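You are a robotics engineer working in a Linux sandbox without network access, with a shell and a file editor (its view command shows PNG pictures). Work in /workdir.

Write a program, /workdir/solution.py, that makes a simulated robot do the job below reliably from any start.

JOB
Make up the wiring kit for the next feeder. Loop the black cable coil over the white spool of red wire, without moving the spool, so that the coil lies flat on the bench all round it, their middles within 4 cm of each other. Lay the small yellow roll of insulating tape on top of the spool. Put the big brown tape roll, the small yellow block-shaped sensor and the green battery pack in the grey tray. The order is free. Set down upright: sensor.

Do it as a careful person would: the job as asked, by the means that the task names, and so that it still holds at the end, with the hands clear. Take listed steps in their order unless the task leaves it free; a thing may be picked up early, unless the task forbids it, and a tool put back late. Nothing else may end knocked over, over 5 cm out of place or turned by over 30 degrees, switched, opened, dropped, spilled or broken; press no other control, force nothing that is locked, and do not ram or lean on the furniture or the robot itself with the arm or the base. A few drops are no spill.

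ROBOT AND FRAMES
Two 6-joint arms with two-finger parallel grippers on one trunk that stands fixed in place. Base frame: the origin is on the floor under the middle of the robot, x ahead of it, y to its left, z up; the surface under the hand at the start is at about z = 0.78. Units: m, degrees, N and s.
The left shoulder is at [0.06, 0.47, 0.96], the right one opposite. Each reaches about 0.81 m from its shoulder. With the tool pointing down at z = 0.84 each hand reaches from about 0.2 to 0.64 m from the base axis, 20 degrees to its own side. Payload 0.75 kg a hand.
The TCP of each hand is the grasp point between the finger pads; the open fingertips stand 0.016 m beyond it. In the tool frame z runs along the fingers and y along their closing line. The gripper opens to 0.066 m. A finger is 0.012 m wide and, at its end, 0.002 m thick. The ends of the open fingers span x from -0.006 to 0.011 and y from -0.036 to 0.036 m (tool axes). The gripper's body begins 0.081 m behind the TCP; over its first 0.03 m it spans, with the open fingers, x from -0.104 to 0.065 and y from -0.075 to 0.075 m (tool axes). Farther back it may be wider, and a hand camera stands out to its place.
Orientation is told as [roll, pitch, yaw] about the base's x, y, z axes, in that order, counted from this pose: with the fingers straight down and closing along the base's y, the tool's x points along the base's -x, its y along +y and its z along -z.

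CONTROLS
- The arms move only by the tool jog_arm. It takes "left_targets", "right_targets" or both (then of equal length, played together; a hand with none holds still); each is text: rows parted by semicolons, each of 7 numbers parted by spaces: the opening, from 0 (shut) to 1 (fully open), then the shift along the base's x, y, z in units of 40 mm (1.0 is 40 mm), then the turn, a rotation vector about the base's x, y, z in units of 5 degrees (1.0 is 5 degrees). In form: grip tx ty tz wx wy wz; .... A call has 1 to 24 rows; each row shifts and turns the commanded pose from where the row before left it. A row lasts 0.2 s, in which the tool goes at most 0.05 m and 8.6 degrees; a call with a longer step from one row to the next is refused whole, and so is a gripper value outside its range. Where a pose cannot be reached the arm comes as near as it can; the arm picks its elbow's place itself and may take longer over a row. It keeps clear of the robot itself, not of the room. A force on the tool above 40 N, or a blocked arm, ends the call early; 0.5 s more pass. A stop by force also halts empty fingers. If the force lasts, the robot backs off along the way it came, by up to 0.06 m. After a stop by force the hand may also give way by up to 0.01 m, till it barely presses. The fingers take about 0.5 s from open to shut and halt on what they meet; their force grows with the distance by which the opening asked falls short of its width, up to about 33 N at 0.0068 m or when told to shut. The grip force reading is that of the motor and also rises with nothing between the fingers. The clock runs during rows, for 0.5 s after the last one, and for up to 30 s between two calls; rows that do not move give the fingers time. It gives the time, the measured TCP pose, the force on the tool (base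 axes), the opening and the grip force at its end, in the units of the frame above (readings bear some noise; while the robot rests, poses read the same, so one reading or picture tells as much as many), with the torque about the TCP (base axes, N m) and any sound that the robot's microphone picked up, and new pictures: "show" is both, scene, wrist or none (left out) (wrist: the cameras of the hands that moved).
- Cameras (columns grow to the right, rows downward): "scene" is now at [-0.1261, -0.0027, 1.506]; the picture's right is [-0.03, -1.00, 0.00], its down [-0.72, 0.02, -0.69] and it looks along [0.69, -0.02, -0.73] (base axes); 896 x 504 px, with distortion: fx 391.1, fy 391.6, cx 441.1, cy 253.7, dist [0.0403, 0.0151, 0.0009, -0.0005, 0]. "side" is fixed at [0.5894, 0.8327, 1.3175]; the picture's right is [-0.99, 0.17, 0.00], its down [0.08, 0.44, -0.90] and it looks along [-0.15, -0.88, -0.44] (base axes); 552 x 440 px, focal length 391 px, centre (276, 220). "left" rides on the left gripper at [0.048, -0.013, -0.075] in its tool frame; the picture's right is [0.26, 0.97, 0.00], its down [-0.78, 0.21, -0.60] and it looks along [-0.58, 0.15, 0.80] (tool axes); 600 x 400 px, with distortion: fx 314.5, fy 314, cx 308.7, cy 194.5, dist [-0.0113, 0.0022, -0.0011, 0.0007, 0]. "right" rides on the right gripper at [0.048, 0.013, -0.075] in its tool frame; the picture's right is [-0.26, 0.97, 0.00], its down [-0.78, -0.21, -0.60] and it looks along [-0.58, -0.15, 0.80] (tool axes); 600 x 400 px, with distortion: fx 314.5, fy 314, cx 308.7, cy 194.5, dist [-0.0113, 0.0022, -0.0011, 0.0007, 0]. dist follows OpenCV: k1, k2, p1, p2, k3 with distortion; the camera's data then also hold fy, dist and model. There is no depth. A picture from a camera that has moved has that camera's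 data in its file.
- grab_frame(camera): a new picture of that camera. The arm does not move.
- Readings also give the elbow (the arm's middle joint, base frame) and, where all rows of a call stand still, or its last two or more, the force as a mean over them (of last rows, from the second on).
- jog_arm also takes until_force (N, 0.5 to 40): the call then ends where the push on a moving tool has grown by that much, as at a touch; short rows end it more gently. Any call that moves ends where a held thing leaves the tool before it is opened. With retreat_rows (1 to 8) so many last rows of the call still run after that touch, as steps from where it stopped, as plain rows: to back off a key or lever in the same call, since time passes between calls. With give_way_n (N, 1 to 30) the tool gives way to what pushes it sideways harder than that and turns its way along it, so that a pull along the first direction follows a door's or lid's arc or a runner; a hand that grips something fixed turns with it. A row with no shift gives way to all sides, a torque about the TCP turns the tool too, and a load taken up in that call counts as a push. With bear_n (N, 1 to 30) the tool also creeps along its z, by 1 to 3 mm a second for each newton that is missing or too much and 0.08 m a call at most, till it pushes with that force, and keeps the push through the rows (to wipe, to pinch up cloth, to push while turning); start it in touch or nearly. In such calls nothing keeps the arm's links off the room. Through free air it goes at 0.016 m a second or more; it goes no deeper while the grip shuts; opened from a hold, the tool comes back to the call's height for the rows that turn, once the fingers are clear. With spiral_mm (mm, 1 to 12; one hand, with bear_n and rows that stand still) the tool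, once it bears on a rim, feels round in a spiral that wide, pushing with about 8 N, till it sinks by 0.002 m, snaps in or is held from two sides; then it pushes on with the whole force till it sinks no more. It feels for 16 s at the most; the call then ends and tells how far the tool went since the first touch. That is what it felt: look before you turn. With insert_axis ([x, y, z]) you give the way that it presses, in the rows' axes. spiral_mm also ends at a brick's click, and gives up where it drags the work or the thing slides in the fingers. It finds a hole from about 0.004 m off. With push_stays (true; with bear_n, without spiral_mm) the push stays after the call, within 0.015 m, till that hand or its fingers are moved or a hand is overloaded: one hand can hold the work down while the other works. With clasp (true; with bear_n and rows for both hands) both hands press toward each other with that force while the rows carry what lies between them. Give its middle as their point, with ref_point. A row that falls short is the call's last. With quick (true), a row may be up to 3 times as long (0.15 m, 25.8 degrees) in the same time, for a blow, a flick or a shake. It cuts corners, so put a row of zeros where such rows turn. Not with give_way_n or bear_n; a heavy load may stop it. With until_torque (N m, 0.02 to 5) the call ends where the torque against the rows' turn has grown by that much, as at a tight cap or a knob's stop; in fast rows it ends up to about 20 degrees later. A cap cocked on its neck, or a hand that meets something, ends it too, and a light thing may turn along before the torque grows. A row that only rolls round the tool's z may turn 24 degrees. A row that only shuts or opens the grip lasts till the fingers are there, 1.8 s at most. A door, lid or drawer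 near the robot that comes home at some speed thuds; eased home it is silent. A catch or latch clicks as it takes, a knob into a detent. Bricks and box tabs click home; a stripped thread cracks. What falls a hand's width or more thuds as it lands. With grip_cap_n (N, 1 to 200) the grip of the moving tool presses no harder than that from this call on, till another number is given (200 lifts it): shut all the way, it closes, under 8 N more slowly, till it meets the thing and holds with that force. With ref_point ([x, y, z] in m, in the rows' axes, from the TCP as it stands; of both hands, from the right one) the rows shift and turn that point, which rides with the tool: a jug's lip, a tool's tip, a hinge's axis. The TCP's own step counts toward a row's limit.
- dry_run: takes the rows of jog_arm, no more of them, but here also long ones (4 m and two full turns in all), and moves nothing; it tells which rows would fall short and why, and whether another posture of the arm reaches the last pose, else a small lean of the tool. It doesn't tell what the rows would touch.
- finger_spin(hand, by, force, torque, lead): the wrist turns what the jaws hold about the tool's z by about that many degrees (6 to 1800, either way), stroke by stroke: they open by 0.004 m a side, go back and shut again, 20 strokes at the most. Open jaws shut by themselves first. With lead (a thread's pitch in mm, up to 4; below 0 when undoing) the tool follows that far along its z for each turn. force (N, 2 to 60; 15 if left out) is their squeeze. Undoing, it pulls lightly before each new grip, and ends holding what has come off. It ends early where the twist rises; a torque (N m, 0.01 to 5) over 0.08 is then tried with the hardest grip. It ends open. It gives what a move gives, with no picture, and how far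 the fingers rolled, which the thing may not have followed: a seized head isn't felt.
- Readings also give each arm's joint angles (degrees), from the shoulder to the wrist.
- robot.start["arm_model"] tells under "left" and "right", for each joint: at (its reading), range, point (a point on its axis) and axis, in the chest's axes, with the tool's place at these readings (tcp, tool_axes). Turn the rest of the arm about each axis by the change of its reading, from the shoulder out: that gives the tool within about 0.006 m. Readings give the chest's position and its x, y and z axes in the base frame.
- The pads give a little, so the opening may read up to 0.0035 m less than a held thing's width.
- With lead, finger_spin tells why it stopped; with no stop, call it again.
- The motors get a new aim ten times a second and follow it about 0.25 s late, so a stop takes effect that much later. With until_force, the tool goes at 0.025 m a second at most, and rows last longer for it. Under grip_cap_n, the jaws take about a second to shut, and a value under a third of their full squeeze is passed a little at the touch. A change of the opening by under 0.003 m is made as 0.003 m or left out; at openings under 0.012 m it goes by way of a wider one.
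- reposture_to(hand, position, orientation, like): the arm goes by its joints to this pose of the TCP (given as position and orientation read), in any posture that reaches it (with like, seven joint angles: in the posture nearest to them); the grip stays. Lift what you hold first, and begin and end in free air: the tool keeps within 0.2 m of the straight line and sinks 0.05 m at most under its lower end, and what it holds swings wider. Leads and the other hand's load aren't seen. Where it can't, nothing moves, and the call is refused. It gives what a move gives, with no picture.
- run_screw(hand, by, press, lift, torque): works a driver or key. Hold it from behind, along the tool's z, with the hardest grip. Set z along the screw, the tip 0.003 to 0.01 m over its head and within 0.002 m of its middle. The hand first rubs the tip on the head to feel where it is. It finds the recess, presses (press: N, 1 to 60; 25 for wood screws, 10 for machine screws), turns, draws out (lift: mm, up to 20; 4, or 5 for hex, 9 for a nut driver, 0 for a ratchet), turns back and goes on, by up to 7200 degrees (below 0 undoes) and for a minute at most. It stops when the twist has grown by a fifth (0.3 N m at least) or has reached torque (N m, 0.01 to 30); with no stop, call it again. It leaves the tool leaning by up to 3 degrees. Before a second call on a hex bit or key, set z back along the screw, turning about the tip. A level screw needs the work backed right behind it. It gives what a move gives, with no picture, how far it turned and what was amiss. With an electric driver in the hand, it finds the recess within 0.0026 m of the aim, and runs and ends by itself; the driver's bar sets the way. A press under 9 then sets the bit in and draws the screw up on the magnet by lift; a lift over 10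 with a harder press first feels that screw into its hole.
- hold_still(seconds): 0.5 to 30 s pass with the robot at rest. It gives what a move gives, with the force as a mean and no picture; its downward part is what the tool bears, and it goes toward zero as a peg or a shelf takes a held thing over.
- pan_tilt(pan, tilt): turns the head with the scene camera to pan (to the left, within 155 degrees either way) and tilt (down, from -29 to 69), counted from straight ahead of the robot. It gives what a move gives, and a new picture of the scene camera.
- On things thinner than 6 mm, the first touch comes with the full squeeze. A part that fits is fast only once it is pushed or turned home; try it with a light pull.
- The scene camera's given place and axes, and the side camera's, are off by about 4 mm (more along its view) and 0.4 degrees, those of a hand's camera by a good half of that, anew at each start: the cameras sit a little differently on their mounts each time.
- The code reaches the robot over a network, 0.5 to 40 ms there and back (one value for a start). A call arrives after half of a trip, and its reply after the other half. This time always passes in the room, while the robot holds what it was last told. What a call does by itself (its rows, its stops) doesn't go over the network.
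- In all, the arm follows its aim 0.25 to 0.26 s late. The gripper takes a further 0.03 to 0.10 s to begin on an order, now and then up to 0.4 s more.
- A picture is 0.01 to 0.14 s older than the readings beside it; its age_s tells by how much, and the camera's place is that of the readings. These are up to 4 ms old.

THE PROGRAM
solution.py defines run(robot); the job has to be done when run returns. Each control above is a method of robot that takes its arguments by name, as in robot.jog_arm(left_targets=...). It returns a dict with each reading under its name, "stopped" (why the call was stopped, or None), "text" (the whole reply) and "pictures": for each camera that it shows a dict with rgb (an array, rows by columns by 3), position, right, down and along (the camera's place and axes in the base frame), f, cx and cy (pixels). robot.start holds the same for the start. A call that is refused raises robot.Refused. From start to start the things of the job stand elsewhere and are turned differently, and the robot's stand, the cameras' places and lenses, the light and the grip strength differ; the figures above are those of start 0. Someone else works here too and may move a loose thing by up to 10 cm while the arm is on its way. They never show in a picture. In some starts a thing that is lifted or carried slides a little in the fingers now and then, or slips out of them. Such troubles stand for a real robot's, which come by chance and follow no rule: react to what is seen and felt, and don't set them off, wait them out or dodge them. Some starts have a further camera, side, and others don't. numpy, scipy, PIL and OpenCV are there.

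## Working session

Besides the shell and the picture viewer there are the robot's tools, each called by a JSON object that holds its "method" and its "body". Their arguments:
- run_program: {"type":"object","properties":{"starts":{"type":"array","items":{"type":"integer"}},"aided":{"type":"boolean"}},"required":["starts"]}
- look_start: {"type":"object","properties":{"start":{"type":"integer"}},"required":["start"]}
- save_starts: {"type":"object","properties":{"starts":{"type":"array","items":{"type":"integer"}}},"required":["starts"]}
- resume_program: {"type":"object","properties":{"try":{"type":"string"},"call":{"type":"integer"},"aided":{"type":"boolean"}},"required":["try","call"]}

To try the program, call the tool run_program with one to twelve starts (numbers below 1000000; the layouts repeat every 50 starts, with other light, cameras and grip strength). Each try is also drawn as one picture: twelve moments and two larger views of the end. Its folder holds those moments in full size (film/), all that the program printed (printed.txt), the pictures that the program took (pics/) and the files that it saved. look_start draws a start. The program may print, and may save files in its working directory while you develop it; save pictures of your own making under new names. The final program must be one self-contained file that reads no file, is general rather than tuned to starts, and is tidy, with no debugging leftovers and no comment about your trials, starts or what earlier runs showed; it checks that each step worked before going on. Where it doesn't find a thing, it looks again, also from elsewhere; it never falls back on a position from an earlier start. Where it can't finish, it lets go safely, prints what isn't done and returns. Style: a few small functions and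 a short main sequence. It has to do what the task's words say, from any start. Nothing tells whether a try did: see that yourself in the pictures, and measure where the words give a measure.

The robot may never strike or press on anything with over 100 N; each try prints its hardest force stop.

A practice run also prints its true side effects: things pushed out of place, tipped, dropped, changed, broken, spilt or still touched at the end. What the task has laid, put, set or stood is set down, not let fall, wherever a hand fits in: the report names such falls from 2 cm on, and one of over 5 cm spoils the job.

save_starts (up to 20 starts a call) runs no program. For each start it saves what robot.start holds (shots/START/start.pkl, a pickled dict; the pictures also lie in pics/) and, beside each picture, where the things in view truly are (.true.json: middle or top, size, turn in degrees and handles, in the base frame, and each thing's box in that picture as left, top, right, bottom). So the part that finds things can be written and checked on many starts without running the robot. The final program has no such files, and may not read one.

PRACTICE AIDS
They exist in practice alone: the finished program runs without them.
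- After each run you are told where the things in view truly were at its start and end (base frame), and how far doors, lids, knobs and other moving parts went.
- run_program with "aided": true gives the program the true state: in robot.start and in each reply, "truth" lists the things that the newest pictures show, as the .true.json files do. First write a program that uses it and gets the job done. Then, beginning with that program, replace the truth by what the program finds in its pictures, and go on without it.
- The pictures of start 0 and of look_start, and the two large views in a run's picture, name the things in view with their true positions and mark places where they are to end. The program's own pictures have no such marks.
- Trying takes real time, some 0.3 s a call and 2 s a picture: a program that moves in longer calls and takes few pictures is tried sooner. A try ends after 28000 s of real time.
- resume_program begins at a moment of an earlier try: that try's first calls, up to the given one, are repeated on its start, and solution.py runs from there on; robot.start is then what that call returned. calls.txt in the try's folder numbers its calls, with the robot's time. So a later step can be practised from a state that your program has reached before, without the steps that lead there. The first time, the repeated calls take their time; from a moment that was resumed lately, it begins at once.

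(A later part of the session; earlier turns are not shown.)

```bash
cd /workdir; cat src/a_geometry.py src/b_shapes.py src/c_vision.py
```

```text
"""Makes up the wiring kit: roll, sensor and battery into the tray, tape onto the spool, coil round it.

Things are found by fitting their known shapes to the pictures: first in the head camera, then in
the hand's camera, which guides the fingers. A pose is a 4 x 4 matrix in the base frame; a thing's
pose has its origin in the middle of its foot. Lengths are in metres, angles in degrees.
"""
import collections
import itertools

import cv2
import numpy as np
from scipy.spatial.transform import Rotation

BENCH = 0.78
UP = np.array([0.0, 0.0, 1.0])


class Setback(Exception):
    """A step did not work out; it can be tried again from a fresh look."""


# ---------------------------------------------------------------- poses

def rigid(position=(0, 0, 0), rotation=np.eye(3)):
    """Pose(s) from position(s) and rotation matrix(es)."""
    position, rotation = np.asarray(position, float), np.asarray(rotation, float)
    pose = np.zeros(np.broadcast_shapes(position.shape[:-1], rotation.shape[:-2]) + (4, 4))
    pose[..., :3, :3], pose[..., :3, 3], pose[..., 3, 3] = rotation, position, 1
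    return pose


def turn(axes, *angles):
    """Rotation matrix(es) for turns about the given moving axes, such as 'ZY'."""
    angles = np.stack(np.broadcast_arrays(*angles), -1).astype(float)
    flat = Rotation.from_euler(axes, angles.reshape(-1, len(axes)), degrees=True).as_matrix()
    return flat.reshape(angles.shape[:-1] + (3, 3))


def standing(x, y, z, yaw=0.0):
    return rigid(np.stack(np.broadcast_arrays(x, y, z), -1), turn("Z", yaw))


def inverse(pose):
    return np.linalg.inv(pose)


def apply(pose, points):
    return points @ np.swapaxes(pose[..., :3, :3], -1, -2) + pose[..., None, :3, 3]


def shifted(pose, offset):
    return rigid(pose[..., :3, 3] + offset, pose[..., :3, :3])


def step_between(start, end):
    """Shift and rotation vector (radians) that lead from one pose to another."""
    return np.r_[end[:3, 3] - start[:3, 3], Rotation.from_matrix(end[:3, :3] @ start[:3, :3].T).as_rotvec()]


def stepped(pose, step):
    return rigid(pose[:3, 3] + step[:3], Rotation.from_rotvec(step[3:]).as_matrix() @ pose[:3, :3])


def bearing(vector):
    return np.degrees(np.arctan2(vector[..., 1], vector[..., 0]))


def yaw_of(pose):
    return bearing(pose[..., :3, 0])


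def tilt_of(pose):
    return np.degrees(np.arccos(np.clip(pose[..., 2, 2], -1, 1)))


def apart(first, second):
    """Distance between two poses as seen from above."""
    return np.linalg.norm(first[..., :2, 3] - second[..., :2, 3], axis=-1)


def wrapped(angle, period=360):
    return (angle + period / 2) % period - period / 2


def grid(*axes):
    return [values.ravel() for values in np.meshgrid(*axes)]


def unit(vectors):
    return vectors / (np.linalg.norm(vectors, axis=-1, keepdims=True) + 1e-12)


# ---------------------------------------------------------------- shapes

YELLOW, BROWN, TEAL, RED, WHITE, GREY, BLACK, DARK, ANY = range(9)
NOTHING = -1


class Shape:
    """A solid built of parts; a part is a list of (outline, colour of the band up to the next one)."""

    def __init__(self, *parts):
        quads, colours, edges = [], [], []
        for part in parts:
            loops = [loop for loop, _ in part]
            first, count, bands = len(quads), len(loops[0]), len(loops) - 1
            for band, side in itertools.product(range(bands), range(count)):
                low, high, after = loops[band], loops[band + 1], (side + 1) % count
                quads.append([low[side], low[after], high[after], high[side]])
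                colours.append(part[band][1])
                face = first + band * count + side
                edges.append((low[side], low[after], face, first + (band - 1) % bands * count + side))
                edges.append((high[side], low[side], face, first + band * count + (side - 1) % count))
        quads = np.array(quads)
        self.corners = np.unique(quads.reshape(-1, 3).round(5), axis=0)
        self.colours = np.array(colours)
        self.normals = unit(np.cross(quads[:, 2] - quads[:, 0], quads[:, 3] - quads[:, 1]).round(12))
        self.levels = np.sum(self.normals * quads[:, 0], -1)
        self.fences = unit(np.cross(self.normals[:, None], np.roll(quads, -1, 1) - quads))
        self.fence_levels = np.sum(self.fences * quads, -1)
        self.sample_edges(edges, np.ptp(self.corners, axis=0).max() / 16)

    def sample_edges(self, edges, spacing):
        points, tangents, lengths, faces = [], [], [], []
        for start, end, *pair in edges:
            length = np.linalg.norm(end - start)
            flush = self.normals[pair[0]] @ self.normals[pair[1]] > 0.9999 and np.ptp(self.colours[pair]) == 0
            if length > 1e-5 and not flush and self.normals[pair].any(1).all():
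                count = int(np.ceil(length / spacing))
                points += [start + (end - start) * (k + 0.5) / count for k in range(count)]
                tangents += [(end - start) / length] * count
                lengths += [length / count] * count
                faces += [pair] * count
        self.points, self.tangents, self.lengths, self.faces = map(np.array, (points, tangents, lengths, faces))

    def hits(self, eye, points):
        """For the rays from eye through points: where they enter each face (1 at the point), else inf."""
        facing = self.normals @ eye > self.levels + 1e-9
        rays, fences = points - eye, self.fences[facing]
        with np.errstate(divide="ignore", invalid="ignore"):
            way = (self.levels[facing] - self.normals[facing] @ eye) / (rays @ self.normals[facing].T)
            gain = (rays @ fences.reshape(-1, 3).T).reshape(len(rays), -1, 4)
            inside = np.all(fences @ eye - self.fence_levels[facing] + way[..., None] * gain > -1e-7, -1)
        return np.where(inside & (way > 0), way, np.inf), self.colours[facing]


def circle(radius, z, count=32):
    angles = np.arange(count) * 2 * np.pi / count
    return np.c_[radius * np.cos(angles), radius * np.sin(angles), np.full(count, z)]


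def oblong(x, y, z):
    return np.array([[x, -y, z], [x, y, z], [-x, y, z], [-x, -y, z]], float)


def octagon(x, y, z, cut):
    return np.c_[[x, x, x - cut, cut - x, -x, -x, cut - x, x - cut], [cut - y, y - cut, y, y, y - cut, cut - y, -y, -y], [z] * 8]


def turned(*profile):
    """A round part from (radius, z, colour) points that go out, up and in again."""
    return [(circle(radius, z), colour) for radius, z, colour in profile + profile[:1]]


def block(x, y, bottom, top, bevel, colour):
    """A bevelled box with half-sides x and y."""
    sizes = [(0, 0, bottom, 0), (x - bevel, y - bevel, bottom, 0), (x, y, bottom + bevel, bevel),
             (x, y, top - bevel, bevel), (x - bevel, y - bevel, top, 0), (0, 0, top, 0)]
    return [(octagon(*size), colour) for size in sizes]


def stacked(colour, *sizes):
    """A part with sharp corners, from (half-side x, half-side y, z) going out, up and in again."""
    return [(oblong(*size), colour) for size in sizes]


COIL_MIDDLE, COIL_TUBE, SPOOL_HEIGHT = 0.091, 0.0235, 0.064
TRAY_INSIDE, TRAY_FLOOR = (0.097, 0.067), 0.004
SHAPES = {
    "sensor": Shape(block(0.0198, 0.01, 0, 0.0328, 0.002, YELLOW),
                    stacked(ANY, (0, 0, 0.0328), (0.01, 0.006, 0.0328), (0.01, 0.006, 0.034), (0, 0, 0.034))),
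    "battery": Shape(block(0.035, 0.0225, 0, 0.021, 0.005, DARK), block(0.0338, 0.0215, 0.019, 0.048, 0.005, TEAL)),
    "roll": Shape(turned((0.0375, 0, BROWN), (0.0485, 0, BROWN), (0.0503, 0.002, BROWN), (0.0503, 0.046, BROWN),
                         (0.0485, 0.048, BROWN), (0.0375, 0.048, BROWN))),
    "tape": Shape(turned((0.0168, 0, ANY), (0.02, 0, YELLOW), (0.0309, 0, YELLOW), (0.0309, 0.0188, YELLOW),
                         (0.02, 0.0188, ANY), (0.0168, 0.0188, ANY))),
    "spool": Shape(turned((0.009, 0, WHITE), (0.0498, 0, WHITE), (0.0498, 0.003, WHITE), (0.0445, 0.003, RED),
                          (0.0445, 0.061, WHITE), (0.0498, 0.061, WHITE), (0.0498, 0.064, WHITE), (0.009, 0.064, ANY))),
    "coil": Shape(turned(*[(COIL_MIDDLE + COIL_TUBE * np.sin(a), 0.025 - COIL_TUBE * np.cos(a), BLACK)
                           for a in np.arange(16) * np.pi / 8])),
    "stamp": Shape(stacked(BROWN, (0, 0, 0.005), (0.031, 0.015, 0.005), (0.031, 0.015, 0.022), (0, 0, 0.022)),
                   turned((0, 0.022, BROWN), (0.007, 0.022, BROWN), (0.007, 0.058, BROWN), (0.015, 0.066, BROWN),
                          (0.013, 0.075, BROWN), (0.006, 0.078, BROWN), (0, 0.078, BROWN))),
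    "tray": Shape(stacked(GREY, (0, 0, 0), (0.1, 0.07, 0), (0.1, 0.07, 0.03), (0.097, 0.067, 0.03),
                          (0.097, 0.067, 0.004), (0, 0, 0.004))),
}
ROUND = ("roll", "tape", "spool", "coil")
# For keeping clear: a rectangle's half-sides, how far inside and outside of it the solid lies, its height, its rounding.
BULKS = {"sensor": (0.02, 0.01, 1, 0, 0.035, 0), "battery": (0.035, 0.0225, 1, 0, 0.048, 0.004),
         "stamp": (0.031, 0.015, 1, 0, 0.078, 0), "tray": (0.1, 0.07, 0.005, 0, 0.03, 0),
         "roll": (0, 0, -0.0375, 0.0503, 0.048, 0), "tape": (0, 0, -0.0168, 0.031, 0.019, 0),
         "berth": (0, 0, 1, 0.0503, 0.048, 0), "spool": (0, 0, 1, 0.05, 0.064, 0),
         "coil": (0, 0, -0.066, 0.116, 0.05, 0.022)}


def outside_rectangle(points, half_sides):
    beyond = np.abs(points) - half_sides
    return np.linalg.norm(np.maximum(beyond, 0), axis=-1) + np.minimum(beyond.max(-1), 0)


def distance_to(name, pose, points):
    """Distance of points from a thing; negative inside it."""
    x, y, inside, outside, height, rounding = BULKS[name]
    local = (points - pose[:3, 3]) @ pose[:3, :3]
    section = np.stack([outside_rectangle(local[..., :2], (x, y)) - (outside - inside) / 2, local[..., 2] - height / 2], -1)
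    return outside_rectangle(section, np.array([outside + inside, height]) / 2 - rounding) - rounding


# ---------------------------------------------------------------- seeing

LONG_OUTLINE = 1200  # pixels; so much of an edge counts as a whole view of a thing


def ramp(value, low, high):
    """0 at low, 1 at high."""
    return np.clip((value - low) / (high - low), 0, 1)


def colour_maps(image):
    """How well each pixel goes with each of the colours, from 0 to 1."""
    hue, saturation, value = cv2.split(cv2.cvtColor(image, cv2.COLOR_RGB2HSV))
    red, green, blue = cv2.split(image)
    greenness = (2 * green - red - blue) / (2 * green + red + blue + 0.3)
    vivid = ramp(saturation, 0.2, 0.4) * ramp(value, 0.06, 0.14)
    neutral = ramp(greenness, 0.065, 0.025) * ramp(saturation * value, 0.24, 0.14)
    return np.stack([
        vivid * ramp(hue, 34, 43) * ramp(hue, 80, 66),
        vivid * ramp(hue, 12, 20) * ramp(hue, 52, 43),
        ramp(greenness, 0.02, 0.06) * ramp(hue, 125, 148) * ramp(hue, 205, 185),
        vivid * ramp(np.abs(wrapped(hue)), 22, 12),
        ramp(saturation, 0.36, 0.2) * ramp(value, 0.2, 0.42) * ramp(greenness, 0.07, 0.03),
        neutral * ramp(value, 0.9, 0.7),
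        neutral * ramp(value, 0.75, 0.35),
        ramp(value, 0.28, 0.16),
        np.ones_like(hue)]).astype(np.float32)


class View:
    """One picture with its lens distortion taken out, and what of the robot is in the way in it."""

    def __init__(self, picture, name):
        self.name = name
        self.focal = np.array([picture["f"], picture.get("fy", picture["f"])])
        self.centre = np.array([picture["cx"], picture["cy"]])
        lens = np.array([[self.focal[0], 0, self.centre[0]], [0, self.focal[1], self.centre[1]], [0, 0, 1]])
        rgb = np.asarray(picture["rgb"], np.float32) / 255
        rgb = cv2.undistort(rgb, lens, np.asarray(picture.get("dist", np.zeros(5)), float))
        self.image = cv2.GaussianBlur(rgb, (0, 0), 0.7)
        self.colours = colour_maps(self.image)

    def set_camera(self, camera, robot_parts):
        self.camera, self.eye = camera, camera[:3, 3]
        clear = np.ones(self.image.shape[:2], np.uint8)
        for corners in robot_parts:
            cv2.fillConvexPoly(clear, cv2.convexHull(self.project(corners).astype(np.int32)), 0)
        self.clear = cv2.erode(clear, np.ones((7, 7)), borderValue=0)

    def project(self, points):
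        local = (points - self.eye) @ self.camera[:3, :3]
        return self.centre + self.focal * local[..., :2] / np.maximum(local[..., 2:], 0.005)

    def nearest(self, pixels):
        height, width = self.clear.shape
        return np.clip(pixels[..., 1] + 0.5, 0, height - 1).astype(int), np.clip(pixels[..., 0] + 0.5, 0, width - 1).astype(int)

    @property
    def spans(self):
        """How many pixels far to look for an edge in the rounds of a fit."""
        return (4, 3, 2, 2) if self.name == "scene" else (14, 10, 7, 5, 3, 2, 2)

    def pixels_per_metre(self, pose):
        return self.focal[0] / max((pose[:3, 3] - self.eye) @ self.camera[:3, 2], 0.05)


class Outline:
    """The edge points of a shape that a view should show, with the colours on their two sides."""

    def __init__(self, view, shape, pose, others=()):
        eye = apply(inverse(pose), view.eye[None])[0]
        facing = (shape.normals @ eye > shape.levels)[shape.faces]
        normals, colours = shape.normals[shape.faces], shape.colours[shape.faces]
        border = facing[:, 0] != facing[:, 1]
        crease = facing.all(1) & ((np.sum(normals[:, 0] * normals[:, 1], -1) < 0.8) | (colours[:, 0] != colours[:, 1]))
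        chosen = np.flatnonzero(border | crease)
        side = np.where(facing[chosen, 0] & ~(crease[chosen] & (colours[chosen, 0] == ANY)), 0, 1)
        inward = np.cross(normals[chosen, side], shape.tangents[chosen]) * (1 - 2 * side)[:, None]
        points = apply(pose, shape.points[chosen])
        pixels = view.project(points)
        along = view.project(points + shape.tangents[chosen] @ pose[:3, :3].T * 1e-4) - pixels
        across = unit(along)[:, ::-1] * [1, -1]
        across *= np.sign(np.sum(across * (pixels - view.project(points + inward @ pose[:3, :3].T * 1e-4)), -1))[:, None]
        weight = np.linalg.norm(along, axis=-1) * 1e4 * shape.lengths[chosen]
        beyond = points + (across @ view.camera[:3, :2].T) * 0.0004
        own, seen, behind = self.look_past(view, beyond, [(shape, pose), *others])
        outer = np.where(crease[chosen], colours[chosen, 1 - side], behind)
        inner = colours[chosen, side]
        weight *= np.where((inner == outer) | (inner == ANY), 0.35, 1) * ((inner != ANY) | (outer != ANY))
        self.whole = min(weight[own].sum() + 1e-9, LONG_OUTLINE)
        seen &= (weight > 0) & np.all(np.abs(pixels - view.centre) < view.centre + 100, -1)
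        self.points, self.pixels, self.across = points[seen], pixels[seen], across[seen]
        self.inner, self.outer, self.weight = inner[seen], outer[seen], weight[seen]

    def thin_out(self, count):
        """Keeps so many points of equal weight."""
        if len(self.points) > count:
            kept = np.searchsorted(np.cumsum(self.weight), (np.arange(count) + 0.5) / count * self.weight.sum())
            self.points, self.across, self.inner, self.outer = (
                values[kept] for values in (self.points, self.across, self.inner, self.outer))
            self.weight = np.full(count, self.weight.sum() / count)

    @staticmethod
    def look_past(view, points, things):
        """Which points the first thing leaves in sight, which all the things do, and the colour behind each point."""
        first, colour, in_sight = np.full(len(points), np.inf), np.full(len(points), NOTHING), []
        for shape, pose in things:
            local = inverse(pose)
            way, colours = shape.hits(apply(local, view.eye[None])[0], apply(local, points))
            if way.size:
                closer = way.min(1) < first
                first, colour = np.where(closer, way.min(1), first), np.where(closer, colours[way.argmin(1)], colour)
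            in_sight.append((first - 1) * np.linalg.norm(points - view.eye, axis=-1) > -0.0025)
        return in_sight[0], in_sight[-1], colour

    def agreement(self, view, pixels, reach):
        """For candidate places (points x n x 2) of the edges: do the colours on both sides fit, and is the view free?"""
        inside = view.nearest(pixels - self.across[:, None] * reach)
        outside = view.nearest(pixels + self.across[:, None] * reach)
        inner, outer = self.inner[:, None], self.outer[:, None]
        telling = np.where((inner == TEAL) | (inner == ANY), 0, 0.8)
        beyond = np.where(outer == NOTHING, 1 - telling * view.colours[(inner, *outside)], view.colours[(outer, *outside)])
        change = np.linalg.norm(view.image[inside] - view.image[outside], axis=-1) / \
            (0.15 + (view.image[inside] + view.image[outside]).mean(-1))
        free = view.clear[inside] * view.clear[outside]
        return view.colours[(inner, *inside)] * beyond, change, free


def nearest_edges(view, outline, span):
    """How far along its normal each outline point finds its edge in the picture, and how surely."""
    offsets = np.arange(-span - 1, span + 1.1, 0.5)
    pixels = outline.pixels[:, None] + outline.across[:, None] * offsets[:, None]
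    sideways = outline.across[:, None, ::-1] * [1, -1]
    profile = sum(cv2.remap(view.image, (pixels + k * sideways).astype(np.float32), None, cv2.INTER_LINEAR)
                  for k in (-1.5, 0, 1.5)) / 3
    slope = np.linalg.norm(np.gradient(profile, 0.5, axis=1), axis=-1) / (0.15 + 2 * profile.mean(-1))
    peak = np.zeros_like(slope, bool)
    peak[:, 1:-1] = (slope[:, 1:-1] >= slope[:, :-2]) & (slope[:, 1:-1] > slope[:, 2:])
    fits, _, free = outline.agreement(view, pixels, 2.0)
    strength = peak * fits * free * slope**2 / (slope**2 + 0.03**2)
    best = np.argmax(strength * np.exp(-0.5 * (offsets / span)**2), 1).clip(1, len(offsets) - 2)
    rows = np.arange(len(best))
    before, at, after = (slope[rows, best + k] for k in (-1, 0, 1))
    fine = np.clip(0.25 * (before - after) / np.minimum(before - 2 * at + after, -1e-9), -0.25, 0.25)
    return offsets[best] + fine, strength[rows, best], free[:, len(offsets) // 2]


def pixel_slopes(view, outline, origin):
    """How the edge points move along their normals with a shift and a turn about origin."""
    local = (outline.points - view.eye) @ view.camera[:3, :3]
    scaled = outline.across * view.focal / local[:, 2:]
    slope = np.c_[scaled, -np.sum(scaled * local[:, :2], -1) / local[:, 2]] @ view.camera[:3, :3].T
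    return np.c_[slope, np.cross(outline.points - origin, slope)]


class Sighting:
    """A fitted pose; match is the share of its visible edges that were found, shown the share in sight."""

    def __init__(self, pose, match=0.0, shown=0.0, information=np.zeros((6, 6))):
        self.pose, self.match, self.shown, self.information = pose, match, shown, information


def doubt(level, height, tilt, yaw):
    """Covariance of a pose that is known within these standard deviations."""
    return np.diag(np.r_[level, level, height, np.radians([tilt, tilt, yaw])]**2)


def fit(view, shape, pose, information, others, spans, prior=None):
    """Draws the shape's outline onto the edges in the picture, held toward the prior pose."""
    prior = pose if prior is None else prior
    for span in spans:
        outline = Outline(view, shape, pose, others)
        if len(outline.points) < 6:
            return Sighting(pose)
        offset, strength, free = nearest_edges(view, outline, span)
        slopes = pixel_slopes(view, outline, pose[:3, 3])
        weight = strength * outline.weight * min(0.12, 30 / ((outline.weight * free).sum() + 1e-9))
        step, pull = np.zeros(6), information @ step_between(pose, prior)
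        for scale in (0.7 * span, 0.5 * span, 0.4 * span):
            robust = weight / (1 + ((offset - slopes @ step) / scale)**2)**2
            learnt = slopes.T @ (slopes * robust[:, None])
            step = np.linalg.solve(learnt + information, slopes.T @ (offset * robust) + pull)
        pose = stepped(pose, step)
    found = strength / (1 + ((offset - slopes @ step) / 1.5)**4)
    visible = (outline.weight * free).sum()
    return Sighting(pose, (found * outline.weight).sum() / (visible + 1e-9), visible / outline.whole, learnt)


def search(view, shape, pose, radius, yaws, others=(), count=3):
    """Scores and poses of the best places within radius of the given pose, turned by one of the yaws."""
    scale = view.pixels_per_metre(pose)
    pitch = max(1.5 / scale, radius / 14, 0.002)
    steps = np.arange(-int(radius / pitch), int(radius / pitch) + 1) * pitch
    shifts = np.array([(x, y, 0) for x in steps for y in steps])
    poses = [rigid(pose[:3, 3], turn("Z", yaw) @ pose[:3, :3]) for yaw in yaws]
    scores = np.zeros((len(poses), len(shifts)), np.float32)
    for score, candidate in zip(scores, poses):
        outline = Outline(view, shape, candidate, others)
        outline.thin_out(48)
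        pixels = view.project(outline.points[:, None] + shifts)
        fits, change, free = outline.agreement(view, pixels, max(1.5, 0.9 * pitch * scale))
        score += outline.weight @ (fits * free * change / (change + 0.12)) / (outline.weight @ free + 0.25 * outline.whole)
    best = scores.max(0)
    peaks = np.flatnonzero(best == cv2.dilate(best.reshape(len(steps), -1), np.ones((5, 5))).ravel())
    return [(best[k], shifted(poses[scores[:, k].argmax()], shifts[k])) for k in peaks[np.argsort(-best[peaks])[:count]]]
```

```bash
cd /workdir; cat src/d_build.py src/e_world.py src/f_find.py
```

```text
# ---------------------------------------------------------------- the robot's build

SIDES = ("left", "right")
SHOULDERS = {"left": np.array([0.06, 0.47, 0.96]), "right": np.array([0.06, -0.47, 0.96])}
UPPER_ARM, FOREARM, HAND, FULL_OPENING = 0.30594, 0.3, 0.1997, 0.066
FINGERS_DOWN = np.diag([-1.0, 1.0, -1.0])
FLANGE = np.array([[0.0, 0, 1], [0, 1, 0], [-1, 0, 0]])
# Joints: bearing of the arm, rise of the upper arm, bend of the elbow, then the wrist's roll, pitch and spin.
JOINTS_LOW, JOINTS_HIGH = np.array([-150, 12, 36, -150, 10, -165]), np.array([150, 150, 155, 150, 120, 165])
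# Cross-sections of a finger and of its knuckle: z, least x, greatest x, thickness.
FINGER = [(0.016, -0.0017, 0.0085, 0.001), (-0.022, -0.0095, 0.0165, 0.0157), (-0.06, -0.02, 0.0255, 0.025)]
PAD = np.array([0.0034, 0, 0.004])
KNUCKLE = [(-0.0445, 0.0, 0.027, 0.045), (-0.06, 0.0, 0.029, 0.045)]


def elbow_and_wrist(side, joints):
    upper, fore = turn("ZY", joints[..., 0], -joints[..., 1]), turn("ZY", joints[..., 0], joints[..., 2] - joints[..., 1])
    elbow = SHOULDERS[side] + UPPER_ARM * upper[..., 0]
    return elbow, rigid(elbow + FOREARM * fore[..., 0], fore)


def tool_at(side, joints):
    wrist = elbow_and_wrist(side, joints)[1]
    rotation = wrist[..., :3, :3] @ turn("XYX", *np.moveaxis(joints[..., 3:], -1, 0)) @ FLANGE
    return rigid(wrist[..., :3, 3] + HAND * rotation[..., 2], rotation)


def joints_for(side, tool):
    wrist = tool[..., :3, 3] - HAND * tool[..., :3, 2] - SHOULDERS[side]
    bend = np.arccos(np.clip((np.sum(wrist**2, -1) - UPPER_ARM**2 - FOREARM**2) / (2 * UPPER_ARM * FOREARM), -1, 1))
    rise = np.arcsin(unit(wrist)[..., 2]) + np.arctan2(FOREARM * np.sin(bend), UPPER_ARM + FOREARM * np.cos(bend))
    rest = np.swapaxes(turn("ZY", bearing(wrist), np.degrees(bend - rise)), -1, -2) @ tool[..., :3, :3] @ FLANGE.T
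    return np.degrees(np.stack([np.radians(bearing(wrist)), rise, bend, np.arctan2(rest[..., 1, 0], -rest[..., 2, 0]),
                                np.arccos(np.clip(rest[..., 0, 0], -1, 1)), np.arctan2(rest[..., 0, 1], rest[..., 0, 2])], -1))


def joint_margin(joints):
    return np.minimum(joints - JOINTS_LOW, JOINTS_HIGH - joints).min(-1)


def read_pose(reply, side):
    return rigid(reply[side + "_position"], turn("ZYX", *reply[side + "_orientation"][::-1]) @ FINGERS_DOWN)


def finger_sections(sections, width, sign):
    return [oblong((high - low) / 2, thickness / 2, z) + [(high + low) / 2, sign * (width + thickness) / 2, 0]
            for z, low, high, thickness in sections]


def fingertips(width):
    """The front half of both fingers, as a shape in the tool frame."""
    parts = []
    for sign in (-1, 1):
        tip, root = finger_sections(FINGER[:2], width, sign)
        parts.append([(loop, DARK) for loop in (np.tile(root.mean(0), (4, 1)), root, tip, np.tile(tip.mean(0), (4, 1)))])
    return Shape(*parts)


def finger_corners(tool, width):
    """Corners of the convex parts that hide things from the hand's own camera."""
    return [apply(tool, np.vstack(finger_sections(sections, width, sign)))
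            for sections in (FINGER, KNUCKLE) for sign in (-1, 1)]


def arm_corners(side, tool, width):
    """Corners of the convex parts of an arm that hide things from the head camera."""
    elbow, wrist = elbow_and_wrist(side, joints_for(side, tool))
    cube = np.array(list(itertools.product((-1, 1), repeat=3)))
    links = [np.vstack([start + 0.03 * cube, end + 0.03 * cube])
             for start, end in ((SHOULDERS[side], elbow), (elbow, wrist[:3, 3]))]
    body = [cube * [0.045, 0.08, 0.025] + [0.015, 0, -0.085], cube * [0.06, 0.035, 0.065] + [-0.015, 0, -0.16]]
    return links + [apply(tool, corners) for corners in body] + finger_corners(tool, width)


# ---------------------------------------------------------------- knowing

class World:
    """One Kalman filter for the things' poses, the arms' joint offsets and the errors of the camera mounts."""

    def __init__(self, reply):
        self.reply = reply
        blocks = [*SIDES, *(camera + " camera" for camera in (*SIDES, "scene")), *SHAPES]
        self.slots = {block: slice(6 * k, 6 * k + 6) for k, block in enumerate(blocks)}
        self.state, self.covariance = np.zeros(6 * len(blocks)), np.zeros((6 * len(blocks),) * 2)
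        self.poses, self.holders, self.seen_from_head = {}, {}, set()
        for side in SIDES:
            self.loosen(side, np.diag([1.3, 0.6, 0.6, 3, 1.3, 2.7])**2)
            self.loosen(side + " camera", doubt(0.0022, 0.0022, 0.25, 0.25))
        self.loosen("scene camera", doubt(0.004, 0.006, 0.4, 0.4))

    def loosen(self, block, covariance):
        self.covariance[self.slots[block], self.slots[block]] += covariance

    def assume(self, name, pose, covariance, holder=None):
        """Starts a thing afresh; the pose of a held thing is given in the tool frame."""
        slot = self.slots[name]
        self.covariance[slot], self.covariance[:, slot], self.state[slot] = 0, 0, 0
        self.loosen(name, covariance)
        self.poses[name], self.holders[name] = pose, holder
        self.seen_from_head.discard(name)

    def forget(self, name):
        self.poses.pop(name, None)
        self.holders.pop(name, None)

    def offsets(self, side):
        return self.state[self.slots[side]]

    def width(self, side):
        return self.reply[side + "_gripper_width"]

    def tool(self, side, state=None):
        """Where a hand truly is."""
        state = self.state if state is None else state
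        return tool_at(side, joints_for(side, read_pose(self.reply, side)) + state[self.slots[side]])

    def pose(self, name, state=None):
        """Where a thing, or the fingers of a hand, truly are."""
        state = self.state if state is None else state
        if name in SIDES:
            return self.tool(name, state)
        pose = stepped(self.poses[name], state[self.slots[name]])
        return self.tool(self.holders[name], state) @ pose if self.holders[name] else pose

    def camera(self, camera, state=None):
        state = self.state if state is None else state
        picture = self.reply["pictures"][camera]
        axes = Rotation.from_matrix(np.column_stack([picture[key] for key in ("right", "down", "along")])).as_matrix()
        pose = rigid(picture["position"], axes) @ stepped(np.eye(4), state[self.slots[camera + " camera"]])
        return self.tool(camera, state) @ inverse(read_pose(self.reply, camera)) @ pose if camera in SIDES else pose

    def others(self, name):
        return [(SHAPES[other], self.pose(other)) for other in self.poses if other != name]

    def view(self, camera, masked=True):
        view = View(self.reply["pictures"][camera], camera)
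        self.aim(view, masked)
        return view

    def aim(self, view, masked=True):
        """Gives a view of the latest reply the camera's best known place."""
        if view.name in SIDES:
            parts = finger_corners(self.tool(view.name), self.width(view.name))
        else:
            parts = [corners for side in SIDES for corners in arm_corners(side, self.tool(side), self.width(side))]
        view.set_camera(self.camera(view.name), parts if masked else [])

    def expectation(self, view, name):
        """How a thing's pose in a view depends on the state, and the covariance of that pose."""
        pose, slopes = self.pose(name), np.zeros((6, len(self.state)))
        for block in {name, view.name + " camera", view.name, self.holders.get(name)} & set(self.slots):
            for k in range(len(self.state))[self.slots[block]]:
                state = self.state.copy()
                state[k] += 1e-5
                apparent = view.camera @ inverse(self.camera(view.name, state)) @ self.pose(name, state)
                slopes[:, k] = step_between(pose, apparent) / 1e-5
        if view.name in (name, self.holders.get(name)):
            play = doubt(0.0005, 0.0005, 0.3, 0.3)
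        else:
            play = doubt(0.0012, 0.0012, 0.4, 0.4)
        return slopes, slopes @ self.covariance @ slopes.T + play

    def learn(self, view, name, shape, start, least_match, spans=(4, 3, 2, 2)):
        """Fits a thing to a view from the start pose on, and takes the result into the filter."""
        slopes, covariance = self.expectation(view, name)
        expected, information = self.pose(name), inverse(covariance)
        sighting = fit(view, shape, start, information, [] if name in SIDES else self.others(name), spans, expected)
        if sighting.match >= least_match:
            gain = self.covariance @ slopes.T @ information
            self.state += gain @ step_between(expected, sighting.pose)
            self.covariance -= gain @ (covariance - inverse(information + sighting.information)) @ gain.T
            self.aim(view)
            if view.name == "scene":
                self.seen_from_head.add(name)
        return sighting

    def calibrate_hand_camera(self, side):
        """Finds the camera's place on the hand from the fingertips in its picture."""
        view = self.view(side, masked=False)
        return self.learn(view, side, fingertips(self.width(side)), self.tool(side), 0.15, (24, 16, 10, 6, 4, 3, 2))


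# ---------------------------------------------------------------- finding

SEARCH_ORDER = ("spool", "coil", "roll", "tape", "tray", "stamp", "battery", "sensor")
BENCH_TILES = [(x, y) for x in (0.27, 0.47, 0.67) for y in (-0.5, -0.3, -0.1, 0.1, 0.3, 0.5)]
LEAST_MATCH, FAIR_MATCH, GOOD_MATCH = 0.25, 0.36, 0.45


def in_tray(world, pose):
    return "tray" in world.poses and outside_rectangle((inverse(world.pose("tray")) @ pose)[:2, 3], TRAY_INSIDE) < 0


def support_level(world, name, pose):
    """Height of what a thing at this place rests on."""
    if name == "tape" and "spool" in world.poses and apart(pose, world.pose("spool")) < 0.045:
        return BENCH + SPOOL_HEIGHT
    return BENCH + TRAY_FLOOR * (name != "tray" and in_tray(world, pose))


def set_on(name, pose, level):
    """The pose turned to rest on its lowest face, at this level."""
    sides = np.vstack([pose[:3, :3].T, -pose[:3, :3].T])
    rotation = Rotation.align_vectors([UP], [sides[sides[:, 2].argmax()]])[0].as_matrix() @ pose[:3, :3]
    return rigid([*pose[:2, 3], level - (SHAPES[name].corners @ rotation[2]).min()], rotation)


def overlaps(world, name, pose):
    points = apply(pose, SHAPES[name].points)
    return any(distance_to(other, world.pose(other), points).min() < -0.0055 for other in world.poses if other != name)


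def quality(sighting):
    return sighting.match * min(1, sighting.shown / 0.4)


def fits_near(world, view, name, guess, covariance, yaws):
    """The best fits within 2 cm of a guess."""
    others, shape = world.others(name), SHAPES[name]
    starts = [pose for _, pose in search(view, shape, guess, 0.02, [0] if name in ROUND else yaws, others, 2)]
    return [fit(view, shape, pose, inverse(covariance), others, view.spans[-6:]) for pose in starts]


def best_anywhere(world, view, name, guesses, covariance):
    """The best fit within 11 cm of any of the guesses, turned in any way, that is clear of the other things."""
    yaws = [0] if name in ROUND else np.arange(0, 180, 15 if name == "tray" or view.name in SIDES else 36)
    found = [entry for guess in guesses for entry in search(view, SHAPES[name], guess, 0.11, yaws, count=4)]
    poses = [pose for _, pose in sorted(found, key=lambda entry: -entry[0]) if not overlaps(world, name, pose)][:5]
    sightings = [each for pose in poses for each in fits_near(world, view, name, pose, covariance, np.arange(-45, 46, 15))]
    return max((each for each in sightings if not overlaps(world, name, each.pose)), key=quality, default=Sighting(guesses[0]))


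def start_afresh(world, view, name, sighting):
    pose = set_on(name, sighting.pose, support_level(world, name, sighting.pose))
    world.assume(name, pose, doubt(0.02, 0.0005, 0.3, 0.1 if name in ROUND else 20))
    world.learn(view, name, SHAPES[name], sighting.pose, LEAST_MATCH)


def find(world, view, name):
    """Searches the whole bench for a thing."""
    guesses = [standing(x, y, BENCH) for x, y in BENCH_TILES]
    if name == "tape" and "spool" in world.poses:
        guesses.append(shifted(world.pose("spool"), UP * SPOOL_HEIGHT))
    sighting = best_anywhere(world, view, name, guesses, doubt(0.02, 0.004, 0.6, 20))
    if quality(sighting) >= FAIR_MATCH:
        start_afresh(world, view, name, sighting)
    return quality(sighting)


def share_in_sight(world, view, name):
    """The share of a thing's outline that a view should show."""
    outline = Outline(view, SHAPES[name], world.pose(name), world.others(name))
    return outline.weight @ view.clear[view.nearest(outline.pixels)] / outline.whole


def change(name, before, after):
    """The step between two poses of a thing, leaving out what does not show."""
    step = step_between(before, after)
    step[3:] -= before[:3, 2] * (before[:3, 2] @ step[3:]) * (name in ROUND)
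    return step


def likeliest(name, sightings, expected, covariance, loose):
    """The best of the fits that were made with the loose covariance, and whether it is a surprise; a surprise has to fit better."""
    def surprise(sighting):
        step, spread = change(name, expected, sighting.pose), inverse(inverse(loose) + sighting.information)
        return min(step @ inverse(covariance + spread) @ step / 30, 1)

    best = max(sightings, key=lambda sighting: quality(sighting) - 0.18 * surprise(sighting))
    return best, surprise(best) == 1


def verdict(name, before, after):
    step = change(name, before, after)
    return "moved" if np.linalg.norm(step[:3]) > 0.009 or np.degrees(np.linalg.norm(step[3:])) > 9 else "there"


def track(world, view, name):
    """Follows a thing that stands somewhere: 'there', 'moved', 'gone' or 'hidden'."""
    expected, share = world.pose(name), share_in_sight(world, view, name)
    if share < 0.25 or (view.name in SIDES and np.linalg.norm(expected[:3, 3] - view.eye) > 0.3):
        return "hidden"
    covariance = world.expectation(view, name)[1]
    loose = covariance + doubt(0.015, 0, 0, 15)
    sightings = [fit(view, SHAPES[name], expected, inverse(loose), world.others(name), view.spans)]
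    sightings += fits_near(world, view, name, expected, loose, (-12, 0, 12))
    if max(each.match for each in sightings) < GOOD_MATCH:
        sightings.append(best_anywhere(world, view, name, [expected], loose))
    sighting, surprising = likeliest(name, sightings, expected, covariance, loose)
    if quality(sighting) < FAIR_MATCH if surprising else sighting.match < LEAST_MATCH:
        return "gone" if share > 0.5 and sightings[0].match < 0.2 else "hidden"
    if surprising:
        start_afresh(world, view, name, sighting)
        return verdict(name, expected, sighting.pose)
    if view.name in SIDES or name not in world.seen_from_head:
        world.learn(view, name, SHAPES[name], sighting.pose, LEAST_MATCH)
    return "there"


def grip_doubt(held, scale):
    """Covariance of a thing in the fingers: it slides along the pads and pivots between them."""
    lever = np.eye(6)
    lever[:3, 3:] = np.cross(np.eye(3), held[:3, 3]).T
    return lever @ np.diag(np.r_[0.002, 0.0007, 0.002, np.radians([2.5, 3, 2.5])] * scale)**2 @ lever.T


def slips(name, held):
    """Poses that a thing may have slipped to in the fingers."""
    if name == "coil":
        sags, pivots, slides = grid(np.sign(held[1, 3]) * np.array([-8, 4, 14, 24, 36]), (-12, 0, 12), 0)
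    else:
        sags, pivots, slides = grid(0, (-36, -18, 0, 18, 36), (0.002, 0.012))
    return rigid(PAD + slides[:, None] * UP, turn("XY", sags, pivots)) @ shifted(held, -PAD)


def track_held(world, view, name):
    """Follows a thing in the fingers, the coil with the head camera: 'there', 'moved', 'gone' or 'hidden'."""
    if (name == "coil") != (view.name == "scene") or share_in_sight(world, view, name) < 0.2:
        return "hidden"
    side, expected, covariance = world.holders[name], world.pose(name), world.expectation(view, name)[1]
    tool = world.tool(side)
    held, axes = inverse(tool) @ expected, np.kron(np.eye(2), tool[:3, :3])
    loose = covariance + axes @ grip_doubt(held, 4) @ axes.T

    def fit_from(pose):
        return fit(view, SHAPES[name], pose, inverse(loose), world.others(name), view.spans)

    sightings = [fit_from(expected)]
    if sightings[0].match < 0.6:
        sightings += map(fit_from, tool @ slips(name, held))
    sighting, surprising = likeliest(name, sightings, expected, covariance, loose)
    if sighting.match < LEAST_MATCH:
        return "gone"
    if surprising:
        held = inverse(tool) @ sighting.pose
        world.assume(name, held, grip_doubt(held, 2.5), side)
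    world.learn(view, name, SHAPES[name], sighting.pose, LEAST_MATCH)
    return verdict(name, expected, sighting.pose)


def take_in(world, side):
    """Brings all things up to date from the head's and a hand's picture; tells what was seen of each."""
    news = {}
    for camera in ("scene", side):
        view = world.view(camera)
        for name in [name for name in SEARCH_ORDER if name in world.poses]:
            seen = track_held(world, view, name) if world.holders[name] else track(world, view, name)
            news[name] = max(seen, news.get(name, seen), key=("hidden", "gone", "there", "moved").index)
    return news
```

```bash
cd /workdir; cat src/g_plan.py src/h_arm.py
```

```text
# ---------------------------------------------------------------- planning

TILTS = (-20, -10, 0, 10, 20, 28, 35, 42, 48)
YAWS = np.arange(0, 360, 15)
ROOM_TO_TAKE, ROOM_TO_LEAVE, COIL_LEAN = 0.022, 0.009, 8
RISES = {"coil": 0.105, "tape": 0.035, "tray": 0.045}
Plan = collections.namedtuple("Plan", "cost side grasp width goal")
NO_PLAN = Plan(np.inf, None, None, None, None)


def shortfall(value, wanted, least):
    """A cost that is 0 from the wanted value up, 4 at the least value and endless below that."""
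    return np.where(value < least, np.inf, 4 * ramp(value, wanted, least)**2)


def pinches(points, rotations):
    return rigid(points - rotations @ PAD, rotations)


def box_grasps(name):
    """Grasps across the narrow sides of a box, from all round."""
    half_x, half_y, _, _, height, _ = BULKS[name]
    grasps, widths = [], []
    for axes, width in ((np.eye(3), 2 * half_y), (turn("Z", 90), 2 * half_x), (turn("X", 90), height)):
        if width < 0.055:
            flips, tilts, backs = grid((0, 180), np.arange(0, 360, 7.5), (0.005, 0.01) if name == "sensor" else 0.01)
            rotations = axes @ turn("ZY", flips, tilts) @ FINGERS_DOWN
            grasps.append(pinches(UP * height / 2 - rotations[..., 2] * backs[:, None], rotations))
            widths += [width] * len(tilts)
    return np.concatenate(grasps), np.array(widths)


def wall_grasps(name):
    """Grasps of a ring's or the tray's wall, all the way round."""
    if name == "tray":
        spots = [(x, y, 0.021, 0) for x in np.linspace(-0.07, 0.07, 7) for y in (-0.068, 0.068)]
        spots, width = np.array(spots + [(x, y, 0.021, 90) for x in (-0.098, 0.098) for y in (-0.04, -0.02, 0, 0.02, 0.04)]), 0.005
    else:
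        _, _, inside, outside, _, _ = BULKS[name]
        height = {"roll": 0.029, "tape": 0.017, "coil": 0.021}[name]
        spots, width = np.c_[circle((outside - inside) / 2, height, len(YAWS)), YAWS + 90], outside + inside
    spot, flips, tilts = grid(range(len(spots)), (0, 180), (-8, 0, 8) if name == "coil" else TILTS)
    leans = np.where(flips, -COIL_LEAN, COIL_LEAN) * (name == "coil")
    rotations = turn("ZYX", spots[spot, 3] + flips, -tilts, leans) @ FINGERS_DOWN
    return pinches(spots[spot, :3], rotations), np.full(len(spot), width)


def hand_points(opening):
    """Points on the fingers and on the gripper's body, in the tool frame."""
    fingers = []
    for sign in (-1, 1):
        tip, middle, root = finger_sections(FINGER, opening, sign)
        loops = np.vstack([np.linspace(tip, middle, 4), np.linspace(middle, root, 3)[1:]])
        fingers.append(loops.reshape(-1, 3))
    body = np.column_stack(grid(np.linspace(-0.104, 0.065, 6), np.linspace(-0.075, 0.075, 7), -0.081))
    return np.vstack(fingers), np.vstack([body, np.column_stack(grid(0.055, (-0.03, 0, 0.03), -0.068))])


def footprint(name, rotation):
    """Points that cover a thing as seen from above, a little over its foot."""
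    hull = cv2.convexHull((SHAPES[name].corners @ rotation[:2].T).astype(np.float32))[:, 0]
    ends = zip(hull, np.roll(hull, 1, 0))
    rim = np.vstack([np.linspace(a, b, int(np.linalg.norm(b - a) / 0.008) + 1, endpoint=False) for a, b in ends])
    rings = [rim] + [rim.mean(0) + (rim[::3] - rim.mean(0)) * k for k in (0.8, 0.58, 0.25)[:2 if name == "coil" else 3]]
    return np.pad(np.vstack(rings), ((0, 0), (0, 1)), constant_values=0.018)


def clearance(obstacles, points):
    return np.min([distance_to(name, pose, points).min(-1) for name, pose in obstacles], axis=0)


def obstacles_for(world, name):
    return [(other, world.pose(other)) for other in world.poses if other != name]


def viewpoint(tools, distance):
    """Back along the fingers, from where the hand's camera shows what they are about to take."""
    return shifted(tools, tools[..., :3, 0] * 0.008 - tools[..., :3, 2] * distance)


def reach_cost(side, tools, *others):
    """How awkward tool poses are, together with the other poses that go with them."""
    leaning = ((180 - tilt_of(tools)) / 45)**2 + 2 * np.maximum(tools[:, 2, 0], 0)**2
    return leaning + 0.4 * shortfall(joint_margin(joints_for(side, np.stack([tools, *others]))).min(0), 14, 0)


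def crowding_cost(world, name, tools, openings):
    """How near the hand comes to the bench and to other things at these tool poses."""
    cost, obstacles = np.zeros(len(tools)), obstacles_for(world, name)
    for opening in np.unique(openings):
        chosen = openings == opening
        fingers, body = (apply(tools[chosen], points) for points in hand_points(opening))
        cost[chosen] = (shortfall(clearance(obstacles, fingers), 0.011, 0.001)
                        + shortfall(fingers[..., 2].min(-1) - BENCH, 0.004, 0.002)
                        + shortfall(np.minimum(clearance(obstacles, body), body[..., 2].min(-1) - BENCH - 0.01), 0.025, 0.002))
    return cost


def best_placing(world, name, side, grasps, widths, costs, goals, goal_costs, start_joints):
    """The best pairing of a grasp with a goal."""
    if not len(goals) or not len(grasps):
        return NO_PLAN
    grasp, goal = grid(range(len(grasps)), range(len(goals)))
    tools = goals[goal] @ grasps[grasp]
    total = costs[grasp] + goal_costs[goal] + reach_cost(side, tools, shifted(tools, UP * RISES.get(name, 0.065)))
    total += np.sum(((joints_for(side, tools) - start_joints[grasp]) / 200)**2, -1)
    best = np.argsort(total)[:2500]
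    total = total[best] + crowding_cost(world, name, tools[best], widths[grasp[best]] + ROOM_TO_LEAVE)
    k = best[total.argmin()]
    return Plan(total.min(), side, grasps[grasp[k]], widths[grasp[k]], goals[goal[k]]) if np.isfinite(total.min()) else NO_PLAN


def plan_move(world, name, goals, goal_costs):
    """The best hand, grasp and goal for bringing a thing to one of the goals."""
    grasps, widths = box_grasps(name) if name in ("sensor", "battery") else wall_grasps(name)
    plans, tools = [], world.pose(name) @ grasps
    for side in SIDES:
        costs = reach_cost(side, tools, shifted(tools, UP * 0.05), viewpoint(tools, 0.11))
        usable = np.flatnonzero(np.isfinite(costs))
        costs[usable] += crowding_cost(world, name, tools[usable], np.minimum(widths[usable] + ROOM_TO_TAKE, FULL_OPENING))
        usable = np.flatnonzero(np.isfinite(costs))
        plans.append(best_placing(world, name, side, grasps[usable], widths[usable], costs[usable], goals, goal_costs,
                                  joints_for(side, tools)[usable]))
    return min(plans, key=lambda plan: plan.cost)


def cheapest(goals, costs, groups, count):
    """The cheapest few goals of each group."""
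    kept = np.concatenate([np.flatnonzero(groups == group)[np.argsort(costs[groups == group])[:count]]
                           for group in np.unique(groups)])
    kept = kept[np.isfinite(costs[kept])]
    return goals[kept], costs[kept]


def roll_berth(world):
    """The roll's place in the tray's frame: at the end that is farther from the left arm."""
    shoulder = apply(inverse(world.pose("tray")), SHOULDERS["left"][None])[0]
    return standing(-0.037 * np.sign(shoulder[0]), 0, TRAY_FLOOR)


def tray_goals(world, name, packed):
    """Free places in the tray that leave room for what is still to come."""
    tray, rest = world.pose("tray"), set_on(name, world.pose(name) if name == "battery" else np.eye(4), TRAY_FLOOR)
    rest[:2, 3] = 0
    obstacles = [(other, pose) for other, pose in obstacles_for(world, name) if apart(pose, tray) < 0.12]
    berth = roll_berth(world)
    if name != "roll":
        obstacles.append(("berth", world.pose("roll") if "roll" in packed else tray @ berth))
    x, y, yaws = grid(np.arange(-0.08, 0.081, 0.004), np.arange(-0.048, 0.049, 0.004), 0 if name in ROUND else YAWS[:12])
    places = tray @ standing(x, y, 0, yaws)
    costs = shortfall(clearance(obstacles, apply(places, footprint(name, rest[:3, :3]))), 0.011, 0.002)
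    if name == "roll":
        costs += ramp(np.abs(x - berth[0, 3]), 0, 0.012) * 3 * (len(packed) < 2)
    elif not {"sensor", "battery"} & set(packed):
        costs += ramp(np.abs(y), 0.045 if name == "sensor" else 0.03, 0.01) * 3
    places, costs = cheapest(places, costs, yaws, 12 if name in ROUND else 30)
    turns = standing(0, 0, 0, YAWS if name in ROUND else np.array([0, 180]))
    return (places[:, None] @ turns @ rest).reshape(-1, 4, 4), np.repeat(costs, len(turns))


def spool_top_goals(world):
    spool = world.pose("spool")
    return standing(*spool[:2, 3], BENCH + SPOOL_HEIGHT, YAWS), np.zeros(len(YAWS))


def round_spool_goals(world):
    x, y = grid(*[np.arange(-0.012, 0.013, 0.004)] * 2)
    places = standing(world.pose("spool")[0, 3] + x, world.pose("spool")[1, 3] + y, BENCH)
    points = apply(places, footprint("coil", np.eye(3)))
    others = [(name, pose) for name, pose in obstacles_for(world, "coil") if name not in ("spool", "tape") or
              (name == "tape" and pose[2, 3] < BENCH + 0.03)]
    costs = shortfall(clearance(others, points), 0.008, 0.001) + shortfall(0.017 - np.hypot(x, y), 0.017, 0.004)
    places, costs = cheapest(places, costs, 0 * x, 16)
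    heights, yaws = grid((0, 0.008, 0.016), YAWS)
    return (places[:, None] @ standing(0, 0, heights, yaws)).reshape(-1, 4, 4), (costs[:, None] + heights * 100).ravel()


def tray_trouble(world, trays):
    """What it costs to leave the tray at these poses: it may be in the coil's way, or far from the left arm."""
    gap = distance_to("coil", world.pose("spool"), apply(trays, footprint("tray", np.eye(3)))).min(-1)
    far = np.linalg.norm((trays @ roll_berth(world))[..., :2, 3] - SHOULDERS["left"][:2], axis=-1)
    return (np.maximum(0.008 - gap, 0) / 0.005)**2 + (np.maximum(far - 0.675, 0) / 0.02)**2


def tray_shift_goals(world, home):
    """Places for the tray that are still well within its own place."""
    x, y, yaws = grid(*[np.arange(-0.04, 0.041, 0.005)] * 2, np.arange(-20, 21, 5))
    trays = standing(home[0, 3] + x, home[1, 3] + y, BENCH, yaw_of(home) + yaws)
    costs = (tray_trouble(world, trays) + shortfall(0.041 - np.hypot(x, y), 0.041, 0) / 4 + (yaws / 25)**2
             + shortfall(clearance(obstacles_for(world, "tray"), apply(trays, footprint("tray", np.eye(3)))), 0.012, 0.003))
    return cheapest(trays, costs, yaws, 8)


# ---------------------------------------------------------------- moving

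FRICTION = np.array([0.1, 0.8, 0.35, 0.1, 0.15, 0.05])
LONGEST_REACH, TRAVEL_HEIGHT = 0.577, BENCH + 0.11
PARKED = {"left": rigid([0.3, 0.55, 1.06], turn("Z", 10) @ FINGERS_DOWN),
          "right": rigid([0.3, -0.55, 1.06], turn("Z", -10) @ FINGERS_DOWN)}


def within_reach(side, tool):
    """The pose, drawn toward the shoulder if need be."""
    wrist = tool[:3, 3] - HAND * tool[:3, 2] - SHOULDERS[side]
    excess = np.hypot(*wrist[:2]) - np.sqrt(LONGEST_REACH**2 - wrist[2]**2)
    return shifted(tool, -max(excess, 0) * unit(wrist * [1, 1, 0]))


class Arm:
    """Moves one hand to true poses, making up for the joints' offsets, softness and friction."""

    def __init__(self, robot, world, side):
        self.robot, self.world, self.side = robot, world, side
        self.grip, self.parked = min(world.width(side) / FULL_OPENING, 1), False
        self.aim, self.slack = self.read_joints(), np.zeros(6)

    def read_joints(self):
        return joints_for(self.side, read_pose(self.world.reply, self.side))

    @property
    def tool(self):
        return self.world.tool(self.side)

    @property
    def load(self):
        return next((name for name, holder in self.world.holders.items() if holder == self.side), None)

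    def has_lost_load(self):
        return self.load not in (None, "tray") and self.world.width(self.side) < 0.005

    def points(self):
        """Points of the hand and of what it holds, in the tool frame."""
        load = [apply(inverse(self.tool) @ self.world.pose(self.load), SHAPES[self.load].corners)] if self.load else []
        return np.vstack([*hand_points(self.world.width(self.side)), *load])

    def send(self, steps, **options):
        rows = [" ".join(f"{value:.4f}" for value in (self.grip, *step[:3] / 0.04, *np.degrees(step[3:]) / 5)) for step in steps]
        for first in range(0, len(rows), 24):
            reply = self.robot.jog_arm(**{self.side + "_targets": ";".join(rows[first:first + 24])}, **options)
            self.world.reply = reply
            if reply["stopped"]:
                self.aim, self.slack = self.read_joints(), np.zeros(6)
                raise Setback(f"the {self.side} arm stopped: {reply['stopped']}")

    def set_opening(self, opening):
        self.grip = min(opening / FULL_OPENING, 1)
        self.rest()

    def rest(self):
        self.send(np.zeros((3, 6)))

    def take_pictures(self):
        self.send(np.zeros((1, 6)), show="both")

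    def follow(self, path, pace=0.028):
        """Runs through a list of true joint angles, easing in and out, at pace metres a row at most."""
        now = self.read_joints()
        path = np.vstack([now, np.clip(path - self.world.offsets(self.side), JOINTS_LOW - 8, JOINTS_HIGH + 5)])
        tools = tool_at(self.side, path)
        steps = np.array([step_between(*pair) for pair in zip(tools, tools[1:])])
        effort = np.r_[0, np.cumsum(np.max([np.linalg.norm(steps[:, :3], axis=1) / pace, np.linalg.norm(steps[:, 3:], axis=1) / 0.1,
                                            np.abs(np.diff(path, axis=0)).max(1) / 7], 0))]
        speeds = np.ones(int(effort[-1] + 2.2))
        speeds[[0, -1]] = 0.4
        marks = np.cumsum(speeds) / speeds.sum() * effort[-1]
        aims, sag = [tool_at(self.side, self.aim)], self.aim - now - FRICTION * self.slack
        for joints in np.column_stack([np.interp(marks, effort, angles) for angles in path.T]):
            self.slack, now = np.clip(self.slack + (joints - now) / 0.25, -1, 1), joints
            self.aim = joints + sag + FRICTION * self.slack
            aims.append(tool_at(self.side, self.aim))
        self.parked = False
        self.send([step_between(*pair) for pair in zip(aims, aims[1:])] + [np.zeros(6)])

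    def line(self, start, end):
        step = step_between(start, end)
        return np.array([joints_for(self.side, within_reach(self.side, stepped(start, step * k))) for k in np.linspace(0, 1, 9)[1:]])

    def miss(self, goal):
        """How far the hand is from a pose, with a degree counted as 2 mm."""
        step = step_between(self.tool, within_reach(self.side, goal))
        return max(np.linalg.norm(step[:3]), np.degrees(np.linalg.norm(step[3:])) * 0.002)

    def move(self, goal, tolerance=0.002, pace=0.015, tries=5):
        """Goes straight to a pose, and corrects until it is there."""
        for _ in range(tries):
            if self.miss(goal) > tolerance:
                self.follow(self.line(self.tool, goal), pace)

    def raised(self, tool):
        return within_reach(self.side, shifted(tool, UP * max(TRAVEL_HEIGHT - apply(tool, self.points())[:, 2].min(), 0)))

    def travel(self, goal, tolerance=0.004):
        """Goes up, over everything on the bench and down to a pose."""
        if self.miss(goal) > 0.03:
            self.move(self.raised(self.tool), 0.012, tries=3)
            start, end, points = self.tool, self.raised(goal), self.points()
            path = np.linspace(joints_for(self.side, start), joints_for(self.side, end), 25)
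            for _ in range(3):
                tools = tool_at(self.side, path)
                rise = np.maximum(np.linspace(start[2, 3], end[2, 3], len(path)) - tools[:, 2, 3],
                                  TRAVEL_HEIGHT - apply(tools, points)[..., 2].min(1))
                path[:, :3] = [joints_for(self.side, within_reach(self.side, shifted(tool, UP * up)))[:3] for tool, up in zip(tools, rise)]
            self.follow(path[1:])
        self.move(goal, tolerance)

    def park(self):
        if not self.parked:
            self.travel(PARKED[self.side], 0.05)
            self.parked = True
```

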